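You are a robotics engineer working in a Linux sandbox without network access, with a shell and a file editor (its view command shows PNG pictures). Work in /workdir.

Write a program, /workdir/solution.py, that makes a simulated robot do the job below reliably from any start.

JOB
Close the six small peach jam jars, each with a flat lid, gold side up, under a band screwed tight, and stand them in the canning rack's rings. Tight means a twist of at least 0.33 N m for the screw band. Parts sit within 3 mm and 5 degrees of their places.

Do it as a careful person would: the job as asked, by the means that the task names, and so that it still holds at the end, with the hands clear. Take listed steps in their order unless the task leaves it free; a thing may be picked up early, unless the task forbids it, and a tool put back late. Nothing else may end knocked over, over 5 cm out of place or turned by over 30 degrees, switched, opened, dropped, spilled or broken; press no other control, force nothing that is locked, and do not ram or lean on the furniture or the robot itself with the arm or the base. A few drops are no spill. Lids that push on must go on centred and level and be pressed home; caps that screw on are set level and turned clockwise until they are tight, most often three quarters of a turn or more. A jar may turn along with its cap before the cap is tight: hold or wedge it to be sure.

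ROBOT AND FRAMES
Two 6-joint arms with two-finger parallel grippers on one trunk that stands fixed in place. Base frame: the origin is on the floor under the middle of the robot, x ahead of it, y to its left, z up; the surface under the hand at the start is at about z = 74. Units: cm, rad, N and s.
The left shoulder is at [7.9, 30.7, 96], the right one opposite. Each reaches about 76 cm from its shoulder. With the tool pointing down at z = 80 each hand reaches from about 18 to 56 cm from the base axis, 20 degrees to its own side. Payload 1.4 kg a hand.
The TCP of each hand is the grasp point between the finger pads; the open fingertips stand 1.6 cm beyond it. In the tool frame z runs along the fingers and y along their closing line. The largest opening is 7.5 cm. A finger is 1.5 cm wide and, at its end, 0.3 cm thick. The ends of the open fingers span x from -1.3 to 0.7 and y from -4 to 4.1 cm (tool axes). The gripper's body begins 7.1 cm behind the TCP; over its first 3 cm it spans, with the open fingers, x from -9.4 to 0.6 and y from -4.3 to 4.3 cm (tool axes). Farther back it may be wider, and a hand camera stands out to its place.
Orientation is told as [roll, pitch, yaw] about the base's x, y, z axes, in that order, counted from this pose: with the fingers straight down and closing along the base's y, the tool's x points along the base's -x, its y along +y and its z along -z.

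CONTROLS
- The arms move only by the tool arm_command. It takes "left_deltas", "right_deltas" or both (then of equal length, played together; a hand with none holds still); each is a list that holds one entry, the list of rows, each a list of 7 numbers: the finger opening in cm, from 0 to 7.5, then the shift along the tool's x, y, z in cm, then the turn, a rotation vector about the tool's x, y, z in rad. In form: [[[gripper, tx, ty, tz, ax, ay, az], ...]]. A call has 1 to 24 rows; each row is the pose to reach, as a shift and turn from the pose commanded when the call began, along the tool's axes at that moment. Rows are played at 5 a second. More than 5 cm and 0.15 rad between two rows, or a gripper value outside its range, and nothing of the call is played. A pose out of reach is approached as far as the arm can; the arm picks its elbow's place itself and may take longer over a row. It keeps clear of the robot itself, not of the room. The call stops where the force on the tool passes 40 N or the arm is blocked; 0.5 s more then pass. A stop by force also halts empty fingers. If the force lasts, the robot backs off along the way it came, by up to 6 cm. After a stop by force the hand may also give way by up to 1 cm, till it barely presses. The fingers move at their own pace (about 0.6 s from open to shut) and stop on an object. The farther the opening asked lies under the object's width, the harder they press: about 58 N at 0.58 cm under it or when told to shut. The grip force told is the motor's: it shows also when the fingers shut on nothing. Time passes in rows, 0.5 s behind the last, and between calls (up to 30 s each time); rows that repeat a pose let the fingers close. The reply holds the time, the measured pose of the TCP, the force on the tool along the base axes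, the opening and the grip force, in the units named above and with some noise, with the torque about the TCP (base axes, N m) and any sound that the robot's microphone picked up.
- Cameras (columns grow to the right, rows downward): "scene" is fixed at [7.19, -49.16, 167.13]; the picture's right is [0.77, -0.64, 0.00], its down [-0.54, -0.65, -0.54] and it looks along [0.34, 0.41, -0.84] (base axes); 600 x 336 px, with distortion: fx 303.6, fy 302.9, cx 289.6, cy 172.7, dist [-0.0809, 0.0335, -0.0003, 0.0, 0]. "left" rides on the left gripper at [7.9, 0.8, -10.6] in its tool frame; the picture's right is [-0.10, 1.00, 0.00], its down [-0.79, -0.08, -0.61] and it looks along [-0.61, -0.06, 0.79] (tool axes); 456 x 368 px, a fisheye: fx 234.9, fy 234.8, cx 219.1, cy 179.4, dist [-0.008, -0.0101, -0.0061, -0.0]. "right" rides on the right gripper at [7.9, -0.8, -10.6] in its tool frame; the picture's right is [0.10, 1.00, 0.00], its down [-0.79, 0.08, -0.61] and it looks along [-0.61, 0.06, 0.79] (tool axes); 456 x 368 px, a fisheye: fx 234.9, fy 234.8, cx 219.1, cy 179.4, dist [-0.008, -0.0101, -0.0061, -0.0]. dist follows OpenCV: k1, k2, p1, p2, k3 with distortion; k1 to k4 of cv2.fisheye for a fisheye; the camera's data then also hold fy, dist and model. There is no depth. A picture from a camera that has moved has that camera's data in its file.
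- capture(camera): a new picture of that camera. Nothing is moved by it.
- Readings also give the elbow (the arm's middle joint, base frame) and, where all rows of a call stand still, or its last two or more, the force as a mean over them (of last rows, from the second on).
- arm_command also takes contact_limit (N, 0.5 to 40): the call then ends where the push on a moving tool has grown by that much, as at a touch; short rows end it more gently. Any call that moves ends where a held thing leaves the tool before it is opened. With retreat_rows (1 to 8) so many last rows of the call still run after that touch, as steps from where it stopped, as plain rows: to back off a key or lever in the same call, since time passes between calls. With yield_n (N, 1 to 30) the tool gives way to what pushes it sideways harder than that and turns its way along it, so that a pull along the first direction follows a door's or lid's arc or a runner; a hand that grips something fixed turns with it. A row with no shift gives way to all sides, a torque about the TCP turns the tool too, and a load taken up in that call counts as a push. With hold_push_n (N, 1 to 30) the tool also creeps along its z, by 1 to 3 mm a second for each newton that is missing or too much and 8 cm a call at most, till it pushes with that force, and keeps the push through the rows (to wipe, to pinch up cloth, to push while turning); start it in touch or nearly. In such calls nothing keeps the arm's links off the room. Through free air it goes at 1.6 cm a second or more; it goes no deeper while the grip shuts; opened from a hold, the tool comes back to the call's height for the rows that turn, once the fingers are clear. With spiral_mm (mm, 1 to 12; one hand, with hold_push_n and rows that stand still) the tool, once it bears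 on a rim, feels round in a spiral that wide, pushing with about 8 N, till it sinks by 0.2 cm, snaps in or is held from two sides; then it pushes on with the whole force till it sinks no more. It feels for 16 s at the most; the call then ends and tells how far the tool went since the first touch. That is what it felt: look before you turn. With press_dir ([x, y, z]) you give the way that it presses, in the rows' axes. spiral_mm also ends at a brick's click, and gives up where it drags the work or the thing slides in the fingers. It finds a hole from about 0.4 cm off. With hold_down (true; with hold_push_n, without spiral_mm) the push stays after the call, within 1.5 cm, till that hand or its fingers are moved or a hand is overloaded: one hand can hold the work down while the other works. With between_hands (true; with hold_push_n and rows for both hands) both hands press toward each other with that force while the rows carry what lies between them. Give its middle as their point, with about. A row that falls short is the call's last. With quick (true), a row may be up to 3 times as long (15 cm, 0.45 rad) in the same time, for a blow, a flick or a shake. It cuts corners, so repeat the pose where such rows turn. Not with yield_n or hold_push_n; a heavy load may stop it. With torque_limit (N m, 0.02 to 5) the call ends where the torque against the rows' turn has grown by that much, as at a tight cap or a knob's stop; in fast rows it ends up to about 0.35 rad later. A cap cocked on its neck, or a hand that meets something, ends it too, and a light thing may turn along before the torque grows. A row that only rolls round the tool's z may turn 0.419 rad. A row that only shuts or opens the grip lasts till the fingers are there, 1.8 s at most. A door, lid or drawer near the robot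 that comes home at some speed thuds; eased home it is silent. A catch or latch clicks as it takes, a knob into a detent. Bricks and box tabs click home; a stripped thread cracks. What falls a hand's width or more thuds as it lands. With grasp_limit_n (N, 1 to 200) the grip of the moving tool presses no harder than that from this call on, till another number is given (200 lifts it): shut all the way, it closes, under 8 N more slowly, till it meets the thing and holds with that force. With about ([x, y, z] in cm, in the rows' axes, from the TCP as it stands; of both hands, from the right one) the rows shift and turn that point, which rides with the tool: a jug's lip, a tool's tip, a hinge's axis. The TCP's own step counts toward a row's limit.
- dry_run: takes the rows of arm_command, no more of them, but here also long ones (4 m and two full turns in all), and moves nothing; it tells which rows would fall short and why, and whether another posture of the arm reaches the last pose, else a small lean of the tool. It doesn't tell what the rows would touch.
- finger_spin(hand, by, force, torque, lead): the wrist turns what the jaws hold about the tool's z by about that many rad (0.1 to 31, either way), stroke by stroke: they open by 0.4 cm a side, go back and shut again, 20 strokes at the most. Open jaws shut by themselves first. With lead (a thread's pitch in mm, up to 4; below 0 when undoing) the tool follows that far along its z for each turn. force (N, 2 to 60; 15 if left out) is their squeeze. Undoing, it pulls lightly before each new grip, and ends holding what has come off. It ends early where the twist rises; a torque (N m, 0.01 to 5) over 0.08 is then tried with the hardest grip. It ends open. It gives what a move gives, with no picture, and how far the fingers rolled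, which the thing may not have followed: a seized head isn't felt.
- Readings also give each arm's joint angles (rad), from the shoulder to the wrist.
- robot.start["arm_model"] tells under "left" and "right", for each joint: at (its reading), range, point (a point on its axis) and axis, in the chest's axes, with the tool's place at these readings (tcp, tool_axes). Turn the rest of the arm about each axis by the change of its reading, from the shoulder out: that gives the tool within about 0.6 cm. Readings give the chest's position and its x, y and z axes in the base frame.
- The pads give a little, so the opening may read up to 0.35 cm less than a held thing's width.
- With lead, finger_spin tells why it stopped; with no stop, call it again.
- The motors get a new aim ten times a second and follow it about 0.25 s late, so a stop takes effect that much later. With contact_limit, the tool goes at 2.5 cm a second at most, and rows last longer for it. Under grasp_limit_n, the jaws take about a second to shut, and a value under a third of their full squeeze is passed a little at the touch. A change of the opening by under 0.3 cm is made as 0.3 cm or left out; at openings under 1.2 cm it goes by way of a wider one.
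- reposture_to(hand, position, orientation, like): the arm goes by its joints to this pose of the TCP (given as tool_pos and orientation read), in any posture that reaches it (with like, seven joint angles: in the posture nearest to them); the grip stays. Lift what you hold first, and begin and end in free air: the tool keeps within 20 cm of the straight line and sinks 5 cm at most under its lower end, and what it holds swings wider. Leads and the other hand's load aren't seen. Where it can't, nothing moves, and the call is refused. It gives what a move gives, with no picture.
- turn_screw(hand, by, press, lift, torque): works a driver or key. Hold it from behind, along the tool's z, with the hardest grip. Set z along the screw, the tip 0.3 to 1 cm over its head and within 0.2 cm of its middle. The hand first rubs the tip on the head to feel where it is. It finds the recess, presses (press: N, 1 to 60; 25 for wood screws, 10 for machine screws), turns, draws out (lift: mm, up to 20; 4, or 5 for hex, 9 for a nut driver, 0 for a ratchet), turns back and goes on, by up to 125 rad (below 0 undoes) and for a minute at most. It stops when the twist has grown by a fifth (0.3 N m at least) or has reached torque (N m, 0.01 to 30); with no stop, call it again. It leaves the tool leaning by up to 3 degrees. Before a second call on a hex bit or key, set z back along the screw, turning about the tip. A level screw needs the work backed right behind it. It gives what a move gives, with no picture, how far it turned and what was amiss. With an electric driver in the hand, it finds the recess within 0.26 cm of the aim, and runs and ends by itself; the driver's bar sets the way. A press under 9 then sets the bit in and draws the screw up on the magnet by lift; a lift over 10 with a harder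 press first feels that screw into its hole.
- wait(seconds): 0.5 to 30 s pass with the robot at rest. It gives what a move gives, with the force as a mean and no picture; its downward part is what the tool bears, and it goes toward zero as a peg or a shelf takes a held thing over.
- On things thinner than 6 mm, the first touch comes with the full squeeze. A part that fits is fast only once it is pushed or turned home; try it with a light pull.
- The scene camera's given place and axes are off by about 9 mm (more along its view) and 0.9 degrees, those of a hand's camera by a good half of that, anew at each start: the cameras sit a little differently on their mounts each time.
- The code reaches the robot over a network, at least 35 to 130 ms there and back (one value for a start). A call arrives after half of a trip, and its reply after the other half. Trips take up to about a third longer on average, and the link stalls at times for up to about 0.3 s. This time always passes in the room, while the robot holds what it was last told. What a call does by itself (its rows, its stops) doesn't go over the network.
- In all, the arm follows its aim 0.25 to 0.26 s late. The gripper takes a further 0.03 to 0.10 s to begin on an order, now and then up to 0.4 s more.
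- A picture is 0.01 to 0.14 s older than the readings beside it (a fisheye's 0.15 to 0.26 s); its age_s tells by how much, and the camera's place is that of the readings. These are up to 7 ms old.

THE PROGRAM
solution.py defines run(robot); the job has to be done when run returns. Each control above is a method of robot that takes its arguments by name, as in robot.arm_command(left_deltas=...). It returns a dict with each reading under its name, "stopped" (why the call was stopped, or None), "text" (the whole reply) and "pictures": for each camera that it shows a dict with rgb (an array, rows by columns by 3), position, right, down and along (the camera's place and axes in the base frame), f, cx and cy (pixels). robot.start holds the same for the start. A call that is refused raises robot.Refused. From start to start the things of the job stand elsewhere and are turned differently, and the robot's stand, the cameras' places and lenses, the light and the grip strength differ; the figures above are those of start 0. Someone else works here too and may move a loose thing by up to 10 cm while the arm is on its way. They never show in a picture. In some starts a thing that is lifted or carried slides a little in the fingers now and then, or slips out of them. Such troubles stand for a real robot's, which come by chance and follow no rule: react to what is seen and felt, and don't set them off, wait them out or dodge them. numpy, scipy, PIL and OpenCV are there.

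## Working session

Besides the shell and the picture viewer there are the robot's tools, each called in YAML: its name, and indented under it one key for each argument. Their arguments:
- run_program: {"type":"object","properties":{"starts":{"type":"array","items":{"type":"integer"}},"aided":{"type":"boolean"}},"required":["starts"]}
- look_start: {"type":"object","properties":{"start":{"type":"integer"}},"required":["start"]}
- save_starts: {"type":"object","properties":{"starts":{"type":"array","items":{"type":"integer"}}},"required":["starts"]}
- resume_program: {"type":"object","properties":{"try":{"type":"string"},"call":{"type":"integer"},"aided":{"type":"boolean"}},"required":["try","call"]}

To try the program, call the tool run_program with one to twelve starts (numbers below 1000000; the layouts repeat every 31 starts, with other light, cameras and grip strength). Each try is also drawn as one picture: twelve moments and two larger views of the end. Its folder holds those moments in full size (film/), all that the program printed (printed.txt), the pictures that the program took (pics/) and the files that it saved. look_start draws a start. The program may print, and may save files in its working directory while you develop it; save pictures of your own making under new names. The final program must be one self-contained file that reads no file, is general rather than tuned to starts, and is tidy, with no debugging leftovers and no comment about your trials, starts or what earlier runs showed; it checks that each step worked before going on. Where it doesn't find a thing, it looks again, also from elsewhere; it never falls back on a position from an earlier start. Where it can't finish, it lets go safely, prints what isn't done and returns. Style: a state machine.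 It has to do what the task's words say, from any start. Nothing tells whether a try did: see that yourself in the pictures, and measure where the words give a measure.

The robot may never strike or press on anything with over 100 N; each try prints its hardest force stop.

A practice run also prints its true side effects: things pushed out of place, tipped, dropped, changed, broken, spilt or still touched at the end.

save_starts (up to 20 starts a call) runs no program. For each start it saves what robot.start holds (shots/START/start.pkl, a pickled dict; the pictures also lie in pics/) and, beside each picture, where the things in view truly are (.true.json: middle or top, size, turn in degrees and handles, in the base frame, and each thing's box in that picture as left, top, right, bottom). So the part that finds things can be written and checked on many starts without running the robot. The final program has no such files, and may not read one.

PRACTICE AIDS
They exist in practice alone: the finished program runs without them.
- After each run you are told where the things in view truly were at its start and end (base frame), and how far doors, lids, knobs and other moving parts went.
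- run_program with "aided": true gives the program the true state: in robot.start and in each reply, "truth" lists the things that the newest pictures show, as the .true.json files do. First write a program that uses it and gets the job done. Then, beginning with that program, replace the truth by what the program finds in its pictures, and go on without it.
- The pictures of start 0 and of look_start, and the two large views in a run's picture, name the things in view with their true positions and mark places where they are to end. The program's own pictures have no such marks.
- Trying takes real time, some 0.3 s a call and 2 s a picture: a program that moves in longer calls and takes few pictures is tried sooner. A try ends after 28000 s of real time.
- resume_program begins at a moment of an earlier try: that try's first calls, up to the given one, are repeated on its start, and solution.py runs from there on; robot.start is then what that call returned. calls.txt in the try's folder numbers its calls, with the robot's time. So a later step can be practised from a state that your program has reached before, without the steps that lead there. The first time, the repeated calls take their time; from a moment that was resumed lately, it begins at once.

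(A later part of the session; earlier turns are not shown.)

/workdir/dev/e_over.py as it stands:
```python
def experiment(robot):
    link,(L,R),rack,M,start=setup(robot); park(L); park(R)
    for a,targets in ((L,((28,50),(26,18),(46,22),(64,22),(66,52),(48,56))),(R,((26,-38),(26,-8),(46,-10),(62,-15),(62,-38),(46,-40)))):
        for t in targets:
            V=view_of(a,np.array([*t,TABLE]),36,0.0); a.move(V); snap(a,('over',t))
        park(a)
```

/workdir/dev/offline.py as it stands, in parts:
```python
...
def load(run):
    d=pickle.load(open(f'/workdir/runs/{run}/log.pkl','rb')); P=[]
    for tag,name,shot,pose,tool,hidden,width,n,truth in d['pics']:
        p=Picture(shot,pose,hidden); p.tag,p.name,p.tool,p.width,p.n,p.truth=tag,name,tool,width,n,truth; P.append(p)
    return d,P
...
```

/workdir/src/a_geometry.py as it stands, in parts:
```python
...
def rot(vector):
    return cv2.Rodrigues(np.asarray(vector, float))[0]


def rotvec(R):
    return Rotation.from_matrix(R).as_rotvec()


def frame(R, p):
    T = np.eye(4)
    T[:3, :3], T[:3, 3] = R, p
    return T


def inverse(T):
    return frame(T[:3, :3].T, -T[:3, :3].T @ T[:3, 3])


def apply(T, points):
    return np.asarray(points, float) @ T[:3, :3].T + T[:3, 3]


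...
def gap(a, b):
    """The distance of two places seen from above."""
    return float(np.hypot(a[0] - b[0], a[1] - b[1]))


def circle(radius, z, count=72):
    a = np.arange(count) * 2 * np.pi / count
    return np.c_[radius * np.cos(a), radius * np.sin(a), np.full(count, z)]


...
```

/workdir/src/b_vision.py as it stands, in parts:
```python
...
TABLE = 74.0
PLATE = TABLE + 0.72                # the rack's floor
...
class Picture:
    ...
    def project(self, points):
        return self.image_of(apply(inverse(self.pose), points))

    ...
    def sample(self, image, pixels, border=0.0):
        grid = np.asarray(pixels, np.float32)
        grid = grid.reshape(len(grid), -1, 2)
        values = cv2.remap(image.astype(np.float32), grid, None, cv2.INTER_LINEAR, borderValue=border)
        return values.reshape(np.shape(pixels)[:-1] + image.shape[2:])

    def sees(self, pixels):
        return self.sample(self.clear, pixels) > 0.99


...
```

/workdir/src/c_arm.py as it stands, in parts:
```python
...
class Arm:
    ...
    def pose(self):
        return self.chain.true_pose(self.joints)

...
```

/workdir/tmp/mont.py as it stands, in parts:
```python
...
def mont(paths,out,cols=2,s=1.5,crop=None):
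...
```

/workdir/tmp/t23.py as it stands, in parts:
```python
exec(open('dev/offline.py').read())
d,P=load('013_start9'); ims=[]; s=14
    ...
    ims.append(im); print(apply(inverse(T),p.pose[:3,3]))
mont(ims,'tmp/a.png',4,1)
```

run_program:
  starts: [0,1,2,3,5,6,8,10,12,13,14,19]
  aided: true

```text
start 0: the program ran to its end; ended at 105 s after 68 calls; force stops 0; side effects: none; picture: runs/014_start0/film.png
truly, at the start (base frame, cm): canning rack middle [51.3, 3.7, 75.6], turned -88.0 degrees; small peach jam jar middle [43.5, 56.7, 78.9], turned 111.0 degrees; flat jam lid middle [42.4, -21.0, 76.0], turned -178.0 degrees; small peach jam jar middle [72.5, 40.2, 78.9], turned -143.0 degrees; flat jam lid middle [42.7, -31.0, 76.0], turned -178.0 degrees; small peach jam jar middle [37.0, 28.5, 78.9], turned 84.0 degrees; flat jam lid middle [43.0, -41.0, 76.0], turned -178.0 degrees; small peach jam jar middle [60.8, 51.6, 78.9], turned 48.0 degrees; flat jam lid middle [52.4, -20.7, 76.0], turned -178.0 degrees; small peach jam jar middle [49.4, 27.3, 78.9], turned 119.0 degrees; flat jam lid middle [52.7, -30.7, 76.0], turned -178.0 degrees; small peach jam jar middle [61.7, 30.3, 78.9], turned -105.0 degrees; flat jam lid middle [53.0, -40.7, 76.0], turned -178.0 degrees; screw band middle [31.4, -6.5, 74.8], turned 176.0 degrees; screw band middle [52.5, 40.7, 74.8], turned 164.0 degrees; screw band middle [31.6, -17.4, 74.8], turned 177.0 degrees
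truly, at the end (base frame, cm): canning rack middle [51.3, 3.7, 75.6], turned -88.0 degrees; small peach jam jar middle [43.5, 56.7, 78.9], turned 111.0 degrees; flat jam lid middle [42.4, -21.0, 76.0], turned -178.0 degrees; small peach jam jar middle [72.5, 40.2, 78.9], turned -143.0 degrees; flat jam lid middle [42.7, -31.0, 76.0], turned -178.0 degrees; small peach jam jar middle [37.0, 28.5, 78.9], turned 84.0 degrees; flat jam lid middle [43.0, -41.0, 76.0], turned -178.0 degrees; small peach jam jar middle [60.8, 51.6, 78.9], turned 48.0 degrees; flat jam lid middle [52.4, -20.7, 76.0], turned -178.0 degrees; small peach jam jar middle [49.4, 27.3, 78.9], turned 119.0 degrees; flat jam lid middle [52.7, -30.7, 76.0], turned -178.0 degrees; small peach jam jar middle [61.7, 30.3, 78.9], turned -105.0 degrees; flat jam lid middle [53.0, -40.7, 76.0], turned -178.0 degrees; screw band middle [31.4, -6.5, 74.8], turned 176.0 degrees; screw band middle [52.5, 40.7, 74.8], turned 164.0 degrees; screw band middle [31.6, -17.4, 74.8], turned 177.0 degrees
left 9 misfit 0.81 [ 0.    0.11 -0.62  0.67  1.07  3.88] [ 0.47 -0.09 -0.02]
right 9 misfit 0.89 [ 0.   -0.03 -0.4  -0.    0.7   0.67] [ 1.04 -0.23 -0.14]
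key 0

start 1: the program ran to its end; ended at 103 s after 68 calls; force stops 0; side effects: none; picture: runs/014_start1/film.png
truly, at the start (base frame, cm): canning rack middle [55.3, 13.9, 75.6], turned -92.0 degrees; small peach jam jar middle [48.9, 67.7, 78.9], turned -177.0 degrees; flat jam lid middle [49.9, -12.9, 76.0], turned -157.0 degrees; small peach jam jar middle [56.4, 49.6, 78.9], turned 75.0 degrees; flat jam lid middle [53.9, -22.1, 76.0], turned -157.0 degrees; small peach jam jar middle [35.6, 18.1, 78.9], turned -60.0 degrees; flat jam lid middle [57.8, -31.3, 76.0], turned -157.0 degrees; small peach jam jar middle [63.6, 64.4, 78.9], turned 80.0 degrees; flat jam lid middle [59.1, -8.9, 76.0], turned -157.0 degrees; small peach jam jar middle [62.0, 37.5, 78.9], turned -158.0 degrees; flat jam lid middle [63.1, -18.1, 76.0], turned -157.0 degrees; small peach jam jar middle [52.2, 37.4, 78.9], turned -3.0 degrees; flat jam lid middle [67.0, -27.3, 76.0], turned -157.0 degrees; screw band middle [35.5, -8.3, 74.8], turned 175.0 degrees; screw band middle [35.9, 33.7, 74.8], turned -51.0 degrees; screw band middle [38.0, 2.0, 74.8], turned 16.0 degrees
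truly, at the end (base frame, cm): canning rack middle [55.3, 13.9, 75.6], turned -92.0 degrees; small peach jam jar middle [48.9, 67.7, 78.9], turned -177.0 degrees; flat jam lid middle [49.9, -12.9, 76.0], turned -157.0 degrees; small peach jam jar middle [56.4, 49.6, 78.9], turned 75.0 degrees; flat jam lid middle [53.9, -22.1, 76.0], turned -157.0 degrees; small peach jam jar middle [35.6, 18.1, 78.9], turned -60.0 degrees; flat jam lid middle [57.8, -31.3, 76.0], turned -157.0 degrees; small peach jam jar middle [63.6, 64.4, 78.9], turned 80.0 degrees; flat jam lid middle [59.1, -8.9, 76.0], turned -157.0 degrees; small peach jam jar middle [62.0, 37.5, 78.9], turned -158.0 degrees; flat jam lid middle [63.1, -18.1, 76.0], turned -157.0 degrees; small peach jam jar middle [52.2, 37.4, 78.9], turned -3.0 degrees; flat jam lid middle [67.0, -27.3, 76.0], turned -157.0 degrees; screw band middle [35.5, -8.3, 74.8], turned 175.0 degrees; screw band middle [35.9, 33.7, 74.8], turned -51.0 degrees; screw band middle [38.0, 2.0, 74.8], turned 16.0 degrees
left 8 misfit 0.78 [ 0.   -0.03 -0.15 -0.46  4.29  1.76] [-0.5  -0.57  0.34]
right 9 misfit 0.98 [0.   0.13 0.22 1.72 1.8  1.42] [ 2.19 -0.24 -0.12]
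key 1

start 2: the program ran to its end; ended at 104 s after 68 calls; force stops 0; side effects: none; picture: runs/014_start2/film.png
truly, at the start (base frame, cm): canning rack middle [44.7, 15.6, 75.6], turned -7.0 degrees; small peach jam jar middle [62.7, 56.6, 78.9], turned -141.0 degrees; flat jam lid middle [48.5, -8.3, 76.0], turned 171.0 degrees; small peach jam jar middle [42.8, 59.6, 78.9], turned 41.0 degrees; flat jam lid middle [46.9, -18.1, 76.0], turned 171.0 degrees; small peach jam jar middle [41.0, 32.4, 78.9], turned -174.0 degrees; flat jam lid middle [45.3, -28.0, 76.0], turned 171.0 degrees; small peach jam jar middle [48.9, 48.2, 78.9], turned 90.0 degrees; flat jam lid middle [58.4, -9.9, 76.0], turned 171.0 degrees; small peach jam jar middle [61.7, 33.9, 78.9], turned -87.0 degrees; flat jam lid middle [56.8, -19.8, 76.0], turned 171.0 degrees; small peach jam jar middle [52.4, 35.7, 78.9], turned 82.0 degrees; flat jam lid middle [55.1, -29.6, 76.0], turned 171.0 degrees; screw band middle [33.2, -6.1, 74.8], turned -104.0 degrees; screw band middle [30.2, 32.2, 74.8], turned -79.0 degrees; screw band middle [31.2, -26.3, 74.8], turned -179.0 degrees
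truly, at the end (base frame, cm): canning rack middle [44.7, 15.6, 75.6], turned -7.0 degrees; small peach jam jar middle [62.7, 56.6, 78.9], turned -141.0 degrees; flat jam lid middle [48.5, -8.3, 76.0], turned 171.0 degrees; small peach jam jar middle [42.8, 59.6, 78.9], turned 41.0 degrees; flat jam lid middle [46.9, -18.1, 76.0], turned 171.0 degrees; small peach jam jar middle [41.0, 32.4, 78.9], turned -174.0 degrees; flat jam lid middle [45.3, -28.0, 76.0], turned 171.0 degrees; small peach jam jar middle [48.9, 48.2, 78.9], turned 90.0 degrees; flat jam lid middle [58.4, -9.9, 76.0], turned 171.0 degrees; small peach jam jar middle [61.7, 33.9, 78.9], turned -87.0 degrees; flat jam lid middle [56.8, -19.8, 76.0], turned 171.0 degrees; small peach jam jar middle [52.4, 35.7, 78.9], turned 82.0 degrees; flat jam lid middle [55.1, -29.6, 76.0], turned 171.0 degrees; screw band middle [33.2, -6.1, 74.8], turned -104.0 degrees; screw band middle [30.2, 32.2, 74.8], turned -79.0 degrees; screw band middle [31.2, -26.3, 74.8], turned -179.0 degrees
left 9 misfit 0.58 [ 0.   -0.01 -0.16  1.72  0.62  0.72] [ 0.4  -0.25  0.  ]
right 9 misfit 0.85 [ 0.    0.17  0.25  1.06 -0.82 -1.98] [ 1.46 -0.25 -0.14]
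key 2

start 3: the program ran to its end; ended at 102 s after 68 calls; force stops 0; side effects: none; picture: runs/014_start3/film.png
truly, at the start (base frame, cm): canning rack middle [48.8, 8.7, 75.6], turned -90.0 degrees; small peach jam jar middle [52.1, 61.5, 78.9], turned -67.0 degrees; flat jam lid middle [50.9, -15.1, 76.0], turned 172.0 degrees; small peach jam jar middle [52.2, 45.7, 78.9], turned 146.0 degrees; flat jam lid middle [49.4, -25.0, 76.0], turned 172.0 degrees; small peach jam jar middle [52.0, 32.9, 78.9], turned 162.0 degrees; flat jam lid middle [48.0, -34.9, 76.0], turned 172.0 degrees; small peach jam jar middle [71.7, 49.2, 78.9], turned 66.0 degrees; flat jam lid middle [60.8, -16.5, 76.0], turned 172.0 degrees; small peach jam jar middle [63.1, 33.1, 78.9], turned 85.0 degrees; flat jam lid middle [59.3, -26.4, 76.0], turned 172.0 degrees; small peach jam jar middle [63.6, 20.6, 78.9], turned -172.0 degrees; flat jam lid middle [57.9, -36.3, 76.0], turned 172.0 degrees; screw band middle [31.5, 6.3, 74.8], turned 122.0 degrees; screw band middle [33.2, 25.6, 74.8], turned -111.0 degrees; screw band middle [31.7, -18.9, 74.8], turned 166.0 degrees
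truly, at the end (base frame, cm): canning rack middle [48.8, 8.7, 75.6], turned -90.0 degrees; small peach jam jar middle [52.1, 61.5, 78.9], turned -67.0 degrees; flat jam lid middle [50.9, -15.1, 76.0], turned 172.0 degrees; small peach jam jar middle [52.2, 45.7, 78.9], turned 146.0 degrees; flat jam lid middle [49.4, -25.0, 76.0], turned 172.0 degrees; small peach jam jar middle [52.0, 32.9, 78.9], turned 162.0 degrees; flat jam lid middle [48.0, -34.9, 76.0], turned 172.0 degrees; small peach jam jar middle [71.7, 49.2, 78.9], turned 66.0 degrees; flat jam lid middle [60.8, -16.5, 76.0], turned 172.0 degrees; small peach jam jar middle [63.1, 33.1, 78.9], turned 85.0 degrees; flat jam lid middle [59.3, -26.4, 76.0], turned 172.0 degrees; small peach jam jar middle [63.6, 20.6, 78.9], turned -172.0 degrees; flat jam lid middle [57.9, -36.3, 76.0], turned 172.0 degrees; screw band middle [31.5, 6.3, 74.8], turned 122.0 degrees; screw band middle [33.2, 25.6, 74.8], turned -111.0 degrees; screw band middle [31.7, -18.9, 74.8], turned 166.0 degrees
left 9 misfit 0.84 [ 0.    0.02  0.08 -0.18 -1.77  0.31] [ 0.89 -0.36  0.07]
right 9 misfit 1.25 [ 0.   -0.01  0.14  1.11  2.15  1.21] [ 1.45 -0.19 -0.12]
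key 3

start 5: the program ran to its end; ended at 101 s after 68 calls; force stops 0; side effects: none; picture: runs/014_start5/film.png
truly, at the start (base frame, cm): canning rack middle [48.6, 8.7, 75.6], turned -89.0 degrees; small peach jam jar middle [51.3, 44.0, 78.9], turned 32.0 degrees; flat jam lid middle [44.2, -16.8, 76.0], turned 176.0 degrees; small peach jam jar middle [30.8, 16.5, 78.9], turned -146.0 degrees; flat jam lid middle [43.5, -26.8, 76.0], turned 176.0 degrees; small peach jam jar middle [63.6, 18.4, 78.9], turned -176.0 degrees; flat jam lid middle [42.7, -36.8, 76.0], turned 176.0 degrees; small peach jam jar middle [65.2, 59.5, 78.9], turned 154.0 degrees; flat jam lid middle [54.2, -17.6, 76.0], turned 176.0 degrees; small peach jam jar middle [63.3, 33.3, 78.9], turned 124.0 degrees; flat jam lid middle [53.5, -27.5, 76.0], turned 176.0 degrees; small peach jam jar middle [48.8, 30.9, 78.9], turned -163.0 degrees; flat jam lid middle [52.7, -37.5, 76.0], turned 176.0 degrees; screw band middle [30.5, -8.2, 74.8], turned 151.0 degrees; screw band middle [32.0, 28.4, 74.8], turned -8.0 degrees; screw band middle [30.5, -22.0, 74.8], turned 100.0 degrees
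truly, at the end (base frame, cm): canning rack middle [48.6, 8.7, 75.6], turned -89.0 degrees; small peach jam jar middle [51.3, 44.0, 78.9], turned 32.0 degrees; flat jam lid middle [44.2, -16.8, 76.0], turned 176.0 degrees; small peach jam jar middle [30.8, 16.5, 78.9], turned -146.0 degrees; flat jam lid middle [43.5, -26.8, 76.0], turned 176.0 degrees; small peach jam jar middle [63.6, 18.4, 78.9], turned -176.0 degrees; flat jam lid middle [42.7, -36.8, 76.0], turned 176.0 degrees; small peach jam jar middle [65.2, 59.5, 78.9], turned 154.0 degrees; flat jam lid middle [54.2, -17.6, 76.0], turned 176.0 degrees; small peach jam jar middle [63.3, 33.3, 78.9], turned 124.0 degrees; flat jam lid middle [53.5, -27.5, 76.0], turned 176.0 degrees; small peach jam jar middle [48.8, 30.9, 78.9], turned -163.0 degrees; flat jam lid middle [52.7, -37.5, 76.0], turned 176.0 degrees; screw band middle [30.5, -8.2, 74.8], turned 151.0 degrees; screw band middle [32.0, 28.4, 74.8], turned -8.0 degrees; screw band middle [30.5, -22.0, 74.8], turned 100.0 degrees
left 9 misfit 0.72 [ 0.    0.01 -0.18 -1.41  1.72  0.88] [ 0.22 -0.47  0.26]
right 9 misfit 0.85 [ 0.    0.25  0.45 -1.74 -0.42  0.05] [ 2.2  -0.77 -0.09]
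key 5

start 6: the program ran to its end; ended at 100 s after 68 calls; force stops 0; side effects: none; picture: runs/014_start6/film.png
truly, at the start (base frame, cm): canning rack middle [42.0, 14.8, 75.6], turned -86.0 degrees; small peach jam jar middle [36.1, 66.4, 78.9], turned 125.0 degrees; flat jam lid middle [42.5, -8.8, 76.0], turned -179.0 degrees; small peach jam jar middle [20.1, 24.1, 78.9], turned 20.0 degrees; flat jam lid middle [42.7, -18.8, 76.0], turned -179.0 degrees; small peach jam jar middle [41.3, 42.2, 78.9], turned -162.0 degrees; flat jam lid middle [42.8, -28.8, 76.0], turned -179.0 degrees; small peach jam jar middle [58.6, 59.1, 78.9], turned -19.0 degrees; flat jam lid middle [52.5, -8.7, 76.0], turned -179.0 degrees; small peach jam jar middle [36.8, 53.1, 78.9], turned -113.0 degrees; flat jam lid middle [52.7, -18.7, 76.0], turned -179.0 degrees; small peach jam jar middle [25.4, 37.6, 78.9], turned -165.0 degrees; flat jam lid middle [52.8, -28.7, 76.0], turned -179.0 degrees; screw band middle [23.7, 8.8, 74.8], turned 179.0 degrees; screw band middle [52.5, 45.5, 74.8], turned 117.0 degrees; screw band middle [28.4, -23.6, 74.8], turned 9.0 degrees
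truly, at the end (base frame, cm): canning rack middle [42.0, 14.8, 75.6], turned -86.0 degrees; small peach jam jar middle [36.1, 66.4, 78.9], turned 125.0 degrees; flat jam lid middle [42.5, -8.8, 76.0], turned -179.0 degrees; small peach jam jar middle [20.1, 24.1, 78.9], turned 20.0 degrees; flat jam lid middle [42.7, -18.8, 76.0], turned -179.0 degrees; small peach jam jar middle [41.3, 42.2, 78.9], turned -162.0 degrees; flat jam lid middle [42.8, -28.8, 76.0], turned -179.0 degrees; small peach jam jar middle [58.6, 59.1, 78.9], turned -19.0 degrees; flat jam lid middle [52.5, -8.7, 76.0], turned -179.0 degrees; small peach jam jar middle [36.8, 53.1, 78.9], turned -113.0 degrees; flat jam lid middle [52.7, -18.7, 76.0], turned -179.0 degrees; small peach jam jar middle [25.4, 37.6, 78.9], turned -165.0 degrees; flat jam lid middle [52.8, -28.7, 76.0], turned -179.0 degrees; screw band middle [23.7, 8.8, 74.8], turned 179.0 degrees; screw band middle [52.5, 45.5, 74.8], turned 117.0 degrees; screw band middle [28.4, -23.6, 74.8], turned 9.0 degrees
left 9 misfit 0.66 [ 0.   -0.01 -0.   -0.2   0.44 -0.57] [ 0.75 -0.03 -0.04]
right 9 misfit 1.02 [ 0.    0.3   0.4  -0.59 -2.37  1.61] [ 1.73 -0.7  -0.  ]
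key 6

start 8: the program ran to its end; ended at 100 s after 68 calls; force stops 0; side effects: none; picture: runs/014_start8/film.png
truly, at the start (base frame, cm): canning rack middle [44.8, 2.9, 75.6], turned 179.0 degrees; small peach jam jar middle [50.6, 56.9, 78.9], turned -178.0 degrees; flat jam lid middle [49.8, -22.8, 76.0], turned -158.0 degrees; small peach jam jar middle [51.6, 36.7, 78.9], turned -120.0 degrees; flat jam lid middle [53.5, -32.1, 76.0], turned -158.0 degrees; small peach jam jar middle [66.0, 32.6, 78.9], turned -88.0 degrees; flat jam lid middle [57.2, -41.3, 76.0], turned -158.0 degrees; small peach jam jar middle [72.4, 43.9, 78.9], turned -59.0 degrees; flat jam lid middle [59.1, -19.1, 76.0], turned -158.0 degrees; small peach jam jar middle [47.8, 20.1, 78.9], turned -139.0 degrees; flat jam lid middle [62.8, -28.3, 76.0], turned -158.0 degrees; small peach jam jar middle [62.5, 20.0, 78.9], turned 151.0 degrees; flat jam lid middle [66.5, -37.6, 76.0], turned -158.0 degrees; screw band middle [39.1, -16.0, 74.8], turned -180.0 degrees; screw band middle [36.2, 29.5, 74.8], turned 84.0 degrees; screw band middle [38.6, -26.7, 74.8], turned 154.0 degrees
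truly, at the end (base frame, cm): canning rack middle [44.8, 2.9, 75.6], turned 179.0 degrees; small peach jam jar middle [50.6, 56.9, 78.9], turned -178.0 degrees; flat jam lid middle [49.8, -22.8, 76.0], turned -158.0 degrees; small peach jam jar middle [51.6, 36.7, 78.9], turned -120.0 degrees; flat jam lid middle [53.5, -32.1, 76.0], turned -158.0 degrees; small peach jam jar middle [66.0, 32.6, 78.9], turned -88.0 degrees; flat jam lid middle [57.2, -41.3, 76.0], turned -158.0 degrees; small peach jam jar middle [72.4, 43.9, 78.9], turned -59.0 degrees; flat jam lid middle [59.1, -19.1, 76.0], turned -158.0 degrees; small peach jam jar middle [47.8, 20.1, 78.9], turned -139.0 degrees; flat jam lid middle [62.8, -28.3, 76.0], turned -158.0 degrees; small peach jam jar middle [62.5, 20.0, 78.9], turned 151.0 degrees; flat jam lid middle [66.5, -37.6, 76.0], turned -158.0 degrees; screw band middle [39.1, -16.0, 74.8], turned -180.0 degrees; screw band middle [36.2, 29.5, 74.8], turned 84.0 degrees; screw band middle [38.6, -26.7, 74.8], turned 154.0 degrees
left 9 misfit 0.87 [ 0.    0.12 -0.47  0.02  0.57 -1.54] [-0.11 -0.15  0.03]
right 9 misfit 0.85 [ 0.    0.32 -0.07  2.23 -0.12 -0.52] [ 2.25 -0.73 -0.44]
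key 8

start 10: the program ran to its end; ended at 100 s after 68 calls; force stops 0; side effects: none; picture: runs/014_start10/film.png
truly, at the start (base frame, cm): canning rack middle [43.4, 9.0, 75.6], turned -1.0 degrees; small peach jam jar middle [46.5, 52.9, 78.9], turned -151.0 degrees; flat jam lid middle [44.4, -18.7, 76.0], turned 167.0 degrees; small peach jam jar middle [42.9, 37.3, 78.9], turned -178.0 degrees; flat jam lid middle [42.1, -28.4, 76.0], turned 167.0 degrees; small peach jam jar middle [46.3, 27.1, 78.9], turned 88.0 degrees; flat jam lid middle [39.9, -38.2, 76.0], turned 167.0 degrees; small peach jam jar middle [65.9, 47.4, 78.9], turned -37.0 degrees; flat jam lid middle [54.1, -20.9, 76.0], turned 167.0 degrees; small peach jam jar middle [52.5, 39.9, 78.9], turned 180.0 degrees; flat jam lid middle [51.9, -30.6, 76.0], turned 167.0 degrees; small peach jam jar middle [62.9, 28.5, 78.9], turned -150.0 degrees; flat jam lid middle [49.7, -40.4, 76.0], turned 167.0 degrees; screw band middle [27.4, -8.0, 74.8], turned 34.0 degrees; screw band middle [33.3, 24.0, 74.8], turned -175.0 degrees; screw band middle [48.2, -7.7, 74.8], turned 157.0 degrees
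truly, at the end (base frame, cm): canning rack middle [43.4, 9.0, 75.6], turned -1.0 degrees; small peach jam jar middle [46.5, 52.9, 78.9], turned -151.0 degrees; flat jam lid middle [44.4, -18.7, 76.0], turned 167.0 degrees; small peach jam jar middle [42.9, 37.3, 78.9], turned -178.0 degrees; flat jam lid middle [42.1, -28.4, 76.0], turned 167.0 degrees; small peach jam jar middle [46.3, 27.1, 78.9], turned 88.0 degrees; flat jam lid middle [39.9, -38.2, 76.0], turned 167.0 degrees; small peach jam jar middle [65.9, 47.4, 78.9], turned -37.0 degrees; flat jam lid middle [54.1, -20.9, 76.0], turned 167.0 degrees; small peach jam jar middle [52.5, 39.9, 78.9], turned 180.0 degrees; flat jam lid middle [51.9, -30.6, 76.0], turned 167.0 degrees; small peach jam jar middle [62.9, 28.5, 78.9], turned -150.0 degrees; flat jam lid middle [49.7, -40.4, 76.0], turned 167.0 degrees; screw band middle [27.4, -8.0, 74.8], turned 34.0 degrees; screw band middle [33.3, 24.0, 74.8], turned -175.0 degrees; screw band middle [48.2, -7.7, 74.8], turned 157.0 degrees
left 9 misfit 0.65 [ 0.    0.05  0.11  3.87 -0.26 -4.45] [ 1.93 -0.34 -0.39]
right 9 misfit 0.98 [ 0.    0.27 -0.31  0.37  0.56 -0.78] [ 0.96 -0.36 -0.47]
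key 10

start 12: the program ran to its end; ended at 101 s after 68 calls; force stops 0; side effects: none; picture: runs/014_start12/film.png
truly, at the start (base frame, cm): canning rack middle [48.3, -0.9, 75.6], turned -89.0 degrees; small peach jam jar middle [66.5, 47.6, 78.9], turned -141.0 degrees; flat jam lid middle [48.8, -26.5, 76.0], turned -171.0 degrees; small peach jam jar middle [28.1, 20.6, 78.9], turned -124.0 degrees; flat jam lid middle [50.4, -36.3, 76.0], turned -171.0 degrees; small peach jam jar middle [63.5, 2.7, 78.9], turned -105.0 degrees; flat jam lid middle [52.0, -46.2, 76.0], turned -171.0 degrees; small peach jam jar middle [54.6, 42.7, 78.9], turned -172.0 degrees; flat jam lid middle [58.7, -24.9, 76.0], turned -171.0 degrees; small peach jam jar middle [41.9, 31.2, 78.9], turned -93.0 degrees; flat jam lid middle [60.3, -34.7, 76.0], turned -171.0 degrees; small peach jam jar middle [42.0, 42.1, 78.9], turned 74.0 degrees; flat jam lid middle [61.9, -44.6, 76.0], turned -171.0 degrees; screw band middle [29.9, -14.7, 74.8], turned 69.0 degrees; screw band middle [29.7, 31.4, 74.8], turned -107.0 degrees; screw band middle [34.6, -32.4, 74.8], turned -157.0 degrees
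truly, at the end (base frame, cm): canning rack middle [48.3, -0.9, 75.6], turned -89.0 degrees; small peach jam jar middle [66.5, 47.6, 78.9], turned -141.0 degrees; flat jam lid middle [48.8, -26.5, 76.0], turned -171.0 degrees; small peach jam jar middle [28.1, 20.6, 78.9], turned -124.0 degrees; flat jam lid middle [50.4, -36.3, 76.0], turned -171.0 degrees; small peach jam jar middle [63.5, 2.7, 78.9], turned -105.0 degrees; flat jam lid middle [52.0, -46.2, 76.0], turned -171.0 degrees; small peach jam jar middle [54.6, 42.7, 78.9], turned -172.0 degrees; flat jam lid middle [58.7, -24.9, 76.0], turned -171.0 degrees; small peach jam jar middle [41.9, 31.2, 78.9], turned -93.0 degrees; flat jam lid middle [60.3, -34.7, 76.0], turned -171.0 degrees; small peach jam jar middle [42.0, 42.1, 78.9], turned 74.0 degrees; flat jam lid middle [61.9, -44.6, 76.0], turned -171.0 degrees; screw band middle [29.9, -14.7, 74.8], turned 69.0 degrees; screw band middle [29.7, 31.4, 74.8], turned -107.0 degrees; screw band middle [34.6, -32.4, 74.8], turned -157.0 degrees
left 9 misfit 0.69 [ 0.    0.1  -0.41 -0.59  1.16  3.05] [-0.17  0.01  0.09]
right 9 misfit 0.88 [ 0.    0.1   0.33  1.13 -0.31  2.13] [ 2.15 -0.56 -0.17]
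key 12

start 13: the program ran to its end; ended at 94 s after 68 calls; force stops 0; side effects: none; picture: runs/014_start13/film.png
truly, at the start (base frame, cm): canning rack middle [33.8, 11.2, 75.6], turned 178.0 degrees; small peach jam jar middle [31.3, 55.8, 78.9], turned -106.0 degrees; flat jam lid middle [33.5, -7.5, 76.0], turned 180.0 degrees; small peach jam jar middle [19.6, 27.1, 78.9], turned 100.0 degrees; flat jam lid middle [33.5, -17.5, 76.0], turned 180.0 degrees; small peach jam jar middle [43.3, 46.8, 78.9], turned 3.0 degrees; flat jam lid middle [33.5, -27.5, 76.0], turned 180.0 degrees; small peach jam jar middle [51.4, 61.3, 78.9], turned -115.0 degrees; flat jam lid middle [43.5, -7.5, 76.0], turned 180.0 degrees; small peach jam jar middle [45.3, 30.8, 78.9], turned 112.0 degrees; flat jam lid middle [43.5, -17.5, 76.0], turned 180.0 degrees; small peach jam jar middle [54.3, 42.0, 78.9], turned -170.0 degrees; flat jam lid middle [43.5, -27.5, 76.0], turned 180.0 degrees; screw band middle [53.2, -16.6, 74.8], turned -12.0 degrees; screw band middle [29.4, 38.0, 74.8], turned -18.0 degrees; screw band middle [23.8, -17.8, 74.8], turned -24.0 degrees
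truly, at the end (base frame, cm): canning rack middle [33.8, 11.2, 75.6], turned 178.0 degrees; small peach jam jar middle [31.3, 55.8, 78.9], turned -106.0 degrees; flat jam lid middle [33.5, -7.5, 76.0], turned 180.0 degrees; small peach jam jar middle [19.6, 27.1, 78.9], turned 100.0 degrees; flat jam lid middle [33.5, -17.5, 76.0], turned 180.0 degrees; small peach jam jar middle [43.3, 46.8, 78.9], turned 3.0 degrees; flat jam lid middle [33.5, -27.5, 76.0], turned 180.0 degrees; small peach jam jar middle [51.4, 61.3, 78.9], turned -115.0 degrees; flat jam lid middle [43.5, -7.5, 76.0], turned 180.0 degrees; small peach jam jar middle [45.3, 30.8, 78.9], turned 112.0 degrees; flat jam lid middle [43.5, -17.5, 76.0], turned 180.0 degrees; small peach jam jar middle [54.3, 42.0, 78.9], turned -170.0 degrees; flat jam lid middle [43.5, -27.5, 76.0], turned 180.0 degrees; screw band middle [53.2, -16.6, 74.8], turned -12.0 degrees; screw band middle [29.4, 38.0, 74.8], turned -18.0 degrees; screw band middle [23.8, -17.8, 74.8], turned -24.0 degrees
left 7 misfit 1.92 [ 0.    0.26  0.33 -2.47  0.79 -1.48] [ 2.11 -0.09  0.35]
right 8 misfit 1.08 [ 0.    0.04 -0.54 -6.77  2.4   0.59] [-0.17 -0.05  0.15]
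key 13

start 14: the program ran to its end; ended at 100 s after 68 calls; force stops 0; side effects: none; picture: runs/014_start14/film.png
truly, at the start (base frame, cm): canning rack middle [40.6, 19.8, 75.6], turned -89.0 degrees; small peach jam jar middle [33.9, 70.8, 78.9], turned 120.0 degrees; flat jam lid middle [32.8, -3.2, 76.0], turned 175.0 degrees; small peach jam jar middle [39.4, 58.9, 78.9], turned 133.0 degrees; flat jam lid middle [31.9, -13.2, 76.0], turned 175.0 degrees; small peach jam jar middle [33.2, 47.1, 78.9], turned -179.0 degrees; flat jam lid middle [31.1, -23.2, 76.0], turned 175.0 degrees; small peach jam jar middle [49.6, 65.7, 78.9], turned 10.0 degrees; flat jam lid middle [42.8, -4.1, 76.0], turned 175.0 degrees; small peach jam jar middle [63.0, 49.8, 78.9], turned -132.0 degrees; flat jam lid middle [41.9, -14.1, 76.0], turned 175.0 degrees; small peach jam jar middle [49.3, 43.7, 78.9], turned -177.0 degrees; flat jam lid middle [41.0, -24.0, 76.0], turned 175.0 degrees; screw band middle [19.5, -22.1, 74.8], turned -7.0 degrees; screw band middle [23.2, 47.6, 74.8], turned 98.0 degrees; screw band middle [59.2, -8.5, 74.8], turned -36.0 degrees
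truly, at the end (base frame, cm): canning rack middle [40.6, 19.8, 75.6], turned -89.0 degrees; small peach jam jar middle [33.9, 70.8, 78.9], turned 120.0 degrees; flat jam lid middle [32.8, -3.2, 76.0], turned 175.0 degrees; small peach jam jar middle [39.4, 58.9, 78.9], turned 133.0 degrees; flat jam lid middle [31.9, -13.2, 76.0], turned 175.0 degrees; small peach jam jar middle [33.2, 47.1, 78.9], turned -179.0 degrees; flat jam lid middle [31.1, -23.2, 76.0], turned 175.0 degrees; small peach jam jar middle [49.6, 65.7, 78.9], turned 10.0 degrees; flat jam lid middle [42.8, -4.1, 76.0], turned 175.0 degrees; small peach jam jar middle [63.0, 49.8, 78.9], turned -132.0 degrees; flat jam lid middle [41.9, -14.1, 76.0], turned 175.0 degrees; small peach jam jar middle [49.3, 43.7, 78.9], turned -177.0 degrees; flat jam lid middle [41.0, -24.0, 76.0], turned 175.0 degrees; screw band middle [19.5, -22.1, 74.8], turned -7.0 degrees; screw band middle [23.2, 47.6, 74.8], turned 98.0 degrees; screw band middle [59.2, -8.5, 74.8], turned -36.0 degrees
left 9 misfit 0.71 [ 0.    0.07  0.21 -0.08 -0.21  1.36] [0.44 0.12 0.07]
right 9 misfit 1.03 [ 0.    0.35  0.33  1.36 -1.35 -1.55] [ 2.49 -0.61 -0.29]
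key 14

start 19: the program ran to its end; ended at 100 s after 68 calls; force stops 0; side effects: none; picture: runs/014_start19/film.png
truly, at the start (base frame, cm): canning rack middle [44.1, -2.1, 75.6], turned 179.0 degrees; small peach jam jar middle [50.7, 34.9, 78.9], turned 179.0 degrees; flat jam lid middle [55.5, -25.9, 76.0], turned -180.0 degrees; small peach jam jar middle [67.5, 27.9, 78.9], turned 145.0 degrees; flat jam lid middle [55.6, -35.9, 76.0], turned -180.0 degrees; small peach jam jar middle [47.3, 14.2, 78.9], turned -160.0 degrees; flat jam lid middle [55.6, -45.9, 76.0], turned -180.0 degrees; small peach jam jar middle [77.9, 36.0, 78.9], turned 86.0 degrees; flat jam lid middle [65.5, -25.9, 76.0], turned -180.0 degrees; small peach jam jar middle [56.7, 46.8, 78.9], turned 103.0 degrees; flat jam lid middle [65.6, -35.9, 76.0], turned -180.0 degrees; small peach jam jar middle [32.9, 29.5, 78.9], turned 11.0 degrees; flat jam lid middle [65.6, -45.9, 76.0], turned -180.0 degrees; screw band middle [36.8, -19.4, 74.8], turned -7.0 degrees; screw band middle [34.1, 16.5, 74.8], turned 24.0 degrees; screw band middle [35.8, -38.5, 74.8], turned 171.0 degrees
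truly, at the end (base frame, cm): canning rack middle [44.1, -2.1, 75.6], turned 179.0 degrees; small peach jam jar middle [50.7, 34.9, 78.9], turned 179.0 degrees; flat jam lid middle [55.5, -25.9, 76.0], turned -180.0 degrees; small peach jam jar middle [67.5, 27.9, 78.9], turned 145.0 degrees; flat jam lid middle [55.6, -35.9, 76.0], turned -180.0 degrees; small peach jam jar middle [47.3, 14.2, 78.9], turned -160.0 degrees; flat jam lid middle [55.6, -45.9, 76.0], turned -180.0 degrees; small peach jam jar middle [77.9, 36.0, 78.9], turned 86.0 degrees; flat jam lid middle [65.5, -25.9, 76.0], turned -180.0 degrees; small peach jam jar middle [56.7, 46.8, 78.9], turned 103.0 degrees; flat jam lid middle [65.6, -35.9, 76.0], turned -180.0 degrees; small peach jam jar middle [32.9, 29.5, 78.9], turned 11.0 degrees; flat jam lid middle [65.6, -45.9, 76.0], turned -180.0 degrees; screw band middle [36.8, -19.4, 74.8], turned -7.0 degrees; screw band middle [34.1, 16.5, 74.8], turned 24.0 degrees; screw band middle [35.8, -38.5, 74.8], turned 171.0 degrees
left 9 misfit 0.95 [ 0.   -0.    0.07  0.89  1.75  2.27] [ 0.62 -0.08  0.07]
right 9 misfit 0.73 [ 0.    0.19 -0.29  0.43  0.27  0.11] [ 1.14 -0.4  -0.19]
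key 19
```

```bash
cd /workdir
cat > tmp/t24.py <<'E'
exec(open('dev/offline.py').read())
S=[0,1,2,3,5,6,8,10,12,13,14,19]; k=3.2; ims=[]
X,Y=np.meshgrid(np.arange(90,5,-1/k),np.arange(88,-68,-1/k),indexing='ij'); pts=np.stack([X,Y,0*X+TABLE],-1)
for s in S:
    d,P=load(f'014_start{s}'); acc=np.zeros(X.shape+(3,)); W=np.zeros(X.shape)
    for p in P:
        u=p.project(pts); w=p.sees(u)/np.linalg.norm(pts-p.pose[:3,3],axis=-1)**14*1e20
        acc+=p.sample(p.balanced,u)*w[...,None]; W+=w
    im=np.clip(acc/(W[...,None]+1e-30)*200,0,255).astype(np.uint8)[...,::-1].copy(); cv2.putText(im,str(s),(4,16),0,.6,(0,0,255),2)
    cv2.circle(im,(int(118*k),int(84*k)),int(41*k),(255,0,0),1)
    ims.append(im)
mont(ims,'tmp/a.png',3,1)
E
python tmp/t24.py
```

```text
(no output)
```

View /workdir/tmp/a.png

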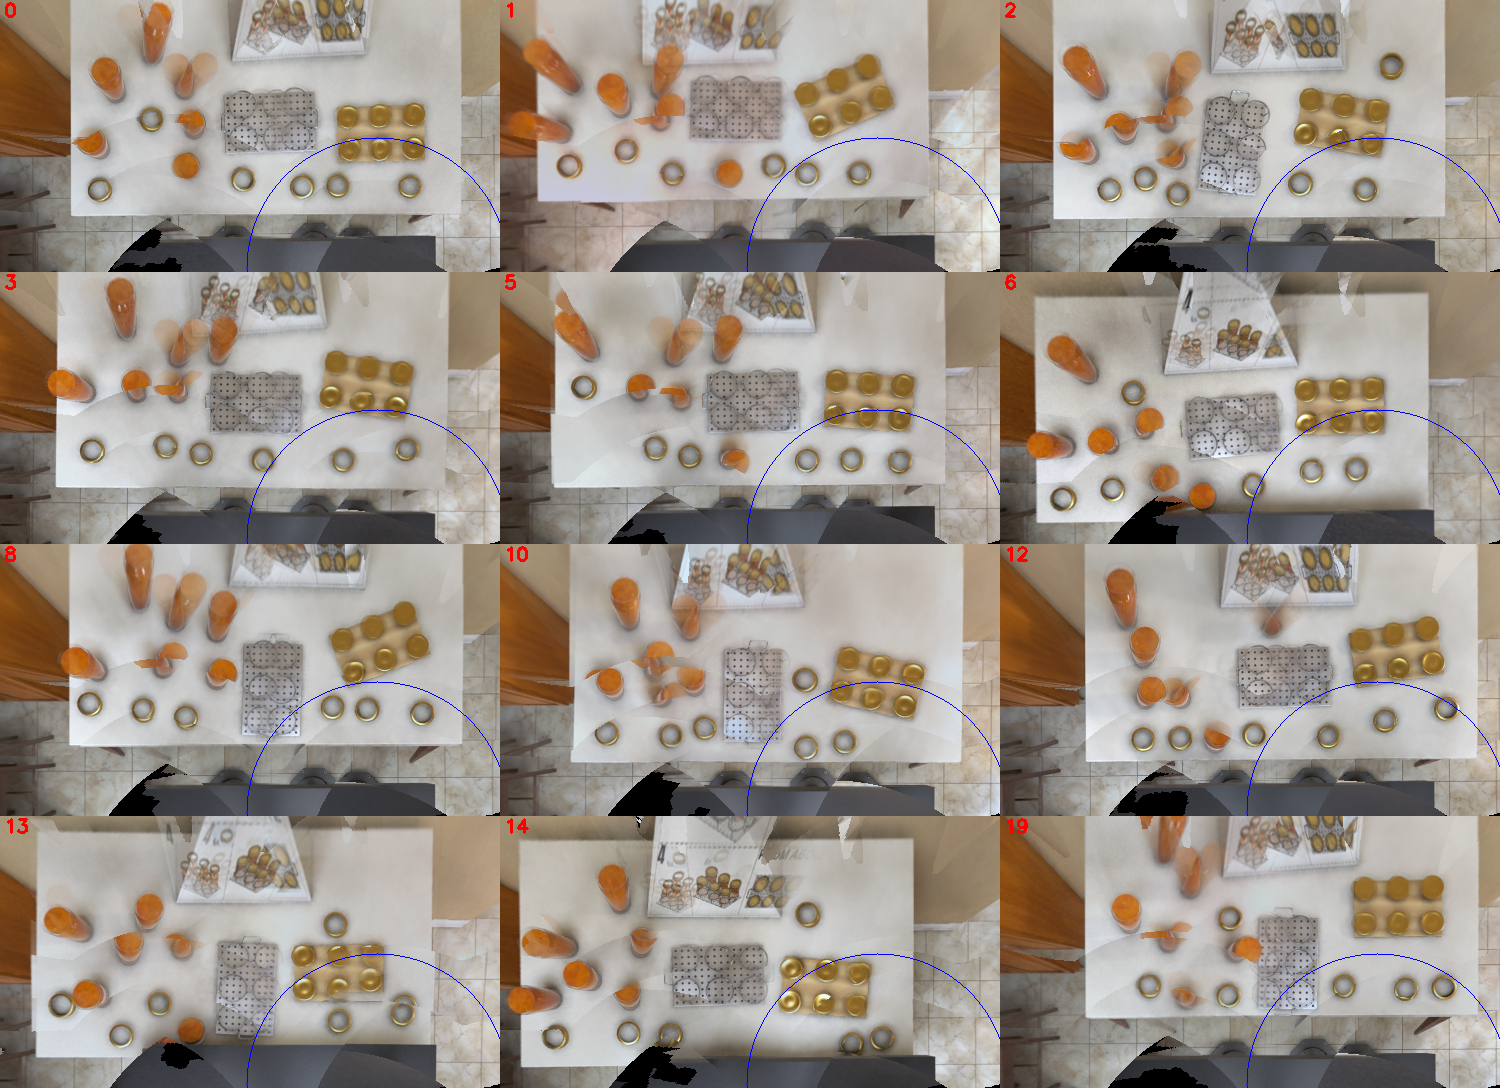

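```bash
cd /workdir; cat >> dev/offline.py <<'E'
def truth_of(s):
    c=pickle.load(open(f'/workdir/cache/{s}.pkl','rb')); rack=c['rack']; T=c['start']['truth']
    t=[t for t in T if 'rack' in t['name']][0]; yaw=np.radians(t['yaw']); a=rotvec(rack[:3,:3])[2]; yw=a+((yaw-a+np.pi/2)%np.pi-np.pi/2)
    M=rack@inverse(frame(rot([0,0,yw]),[*t['centre'][:2],PLATE]))
    return rack,M,{k:[apply(M,[*t['centre'][:2],t['foot_top_z'][0]]) for t in T if n in t['name']] for k,n in (('jar','jam jar'),('lid','lid'),('band','band'))}
E
cat > tmp/t25.py <<'E'
exec(open('dev/offline.py').read())
S=[0,1,2,3,5,6,8,10,12,13,14,19]
for s in S:
    d,P=load(f'014_start{s}'); rack,M,T=truth_of(s); o=f'{s:2}'
    for name,k,pts in (('jam','jar',np.vstack([circle(r,9.15,12) for r in (1,2.2)])),('lid','lid',np.vstack([circle(r,.35,12) for r in (1,2,2.9)])),('board','lid',circle(4.2,-.6,24)),('band','band',circle(3.25,1.5,24))):
        v=[]
        for p in P:
            for c in T[k]:
                u=p.project(pts+c)
                if p.sees(u).all() and gap(p.pose[:3,3],c)<28: v.append([np.median(p.sample(m,u)) for m in (p.colour,p.redness,p.bright)])
        v=np.array(v); o+=f' | {name}'+''.join(' %.2f-%.2f'%(v[:,i].min(),v[:,i].max()) for i in range(2))
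    print(o)
d,P=load('012_start9'); d2,P2=load('014_start1')
mont([P[8].rgb[...,::-1].copy(),P[14].rgb[...,::-1].copy(),P[10].rgb[...,::-1].copy(),P2[3].rgb[...,::-1].copy(),P2[4].rgb[...,::-1].copy(),P2[9].rgb[...,::-1].copy()],'tmp/a.png',3,1)
E
python tmp/t25.py
```

```text
 0 | jam 0.59-0.79 0.44-0.50 | lid 0.47-0.55 0.30-0.33 | board 0.18-0.22 0.27-0.31 | band 0.28-0.42 0.26-0.32
 1 | jam 0.67-0.76 0.47-0.55 | lid 0.46-0.55 0.31-0.33 | board 0.18-0.25 0.30-0.34 | band 0.25-0.35 0.29-0.42
 2 | jam 0.66-0.82 0.45-0.51 | lid 0.48-0.55 0.30-0.33 | board 0.13-0.24 0.25-0.33 | band 0.17-0.45 0.25-0.32
 3 | jam 0.61-0.81 0.45-0.50 | lid 0.49-0.56 0.31-0.34 | board 0.17-0.24 0.28-0.34 | band 0.21-0.42 0.25-0.32
 5 | jam 0.64-0.69 0.47-0.52 | lid 0.47-0.53 0.31-0.34 | board 0.15-0.22 0.27-0.33 | band 0.28-0.40 0.29-0.32
 6 | jam 0.68-0.84 0.46-0.50 | lid 0.46-0.56 0.29-0.33 | board 0.13-0.23 0.27-0.35 | band 0.21-0.36 0.27-0.31
 8 | jam 0.65-0.82 0.46-0.50 | lid 0.49-0.55 0.31-0.33 | board 0.18-0.23 0.28-0.32 | band 0.08-0.41 0.20-0.34
10 | jam 0.61-0.82 0.46-0.51 | lid 0.47-0.53 0.31-0.34 | board 0.18-0.21 0.30-0.34 | band 0.18-0.44 0.27-0.34
12 | jam 0.64-0.83 0.47-0.51 | lid 0.48-0.56 0.31-0.35 | board 0.17-0.25 0.27-0.33 | band 0.23-0.43 0.27-0.33
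13 | jam 0.55-0.81 0.44-0.49 | lid 0.14-0.53 0.26-0.33 | board 0.15-0.22 0.26-0.32 | band 0.06-0.43 0.19-0.33
14 | jam 0.68-0.81 0.46-0.50 | lid 0.40-0.54 0.26-0.33 | board 0.14-0.22 0.26-0.33 | band 0.27-0.32 0.28-0.31
19 | jam 0.57-0.70 0.46-0.51 | lid 0.49-0.56 0.32-0.34 | board 0.18-0.23 0.29-0.33 | band 0.16-0.42 0.24-0.33
```

View /workdir/tmp/a.png

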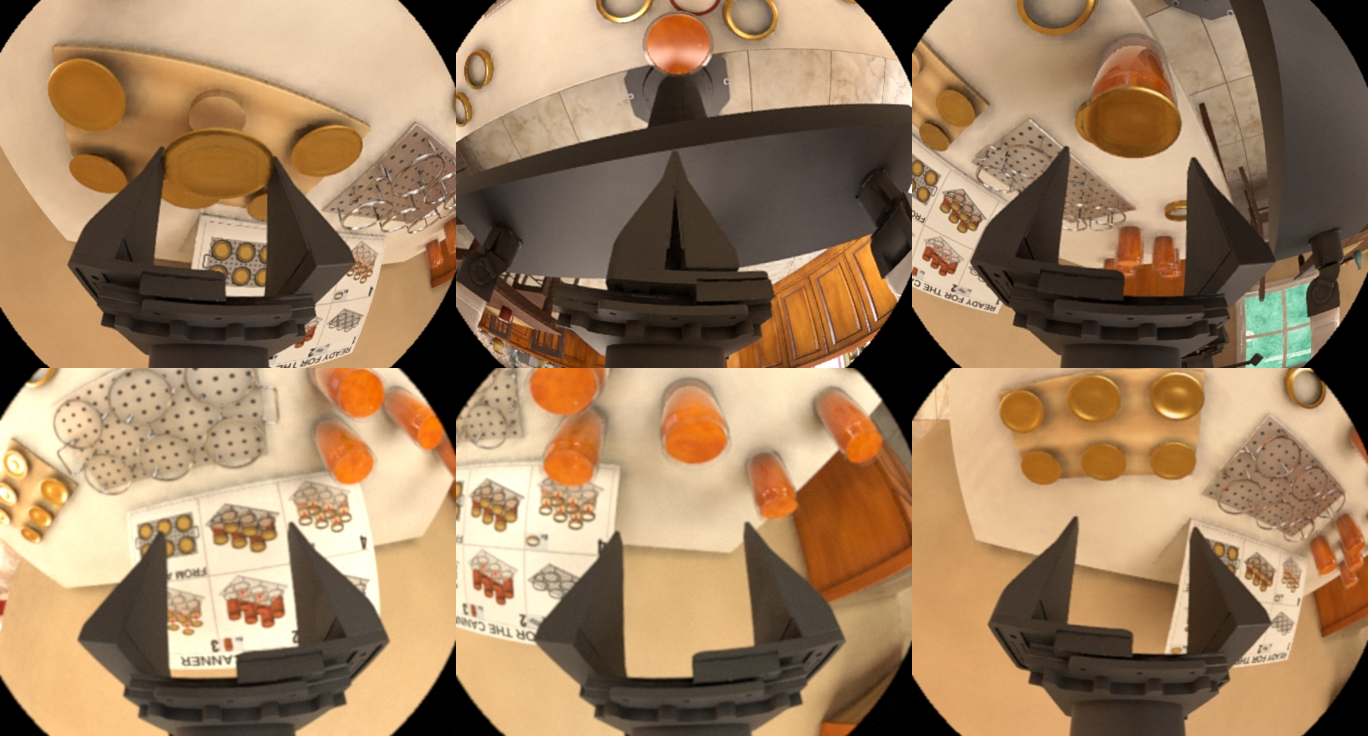

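```bash
cd /workdir; python - <<'E'
exec(open('dev/offline.py').read())
ims=[]
for s,x0,y0 in ((6,58.5,15),(14,58.5,21)):
    d,P=load(f'014_start{s}'); k=16; U,V=np.meshgrid(np.arange(23,-23,-1/k),np.arange(32,-1,-1/k)); a=np.radians(33)
    pts=np.stack([x0+2+V*np.sin(a),y0+U,TABLE+V*np.cos(a)],-1); p=P[3]
    ims.append(p.sample(p.rgb,p.project(pts)).astype(np.uint8)[...,::-1].copy())
mont(ims,'tmp/a.png',2,1)
E
```

```text
(no output)
```

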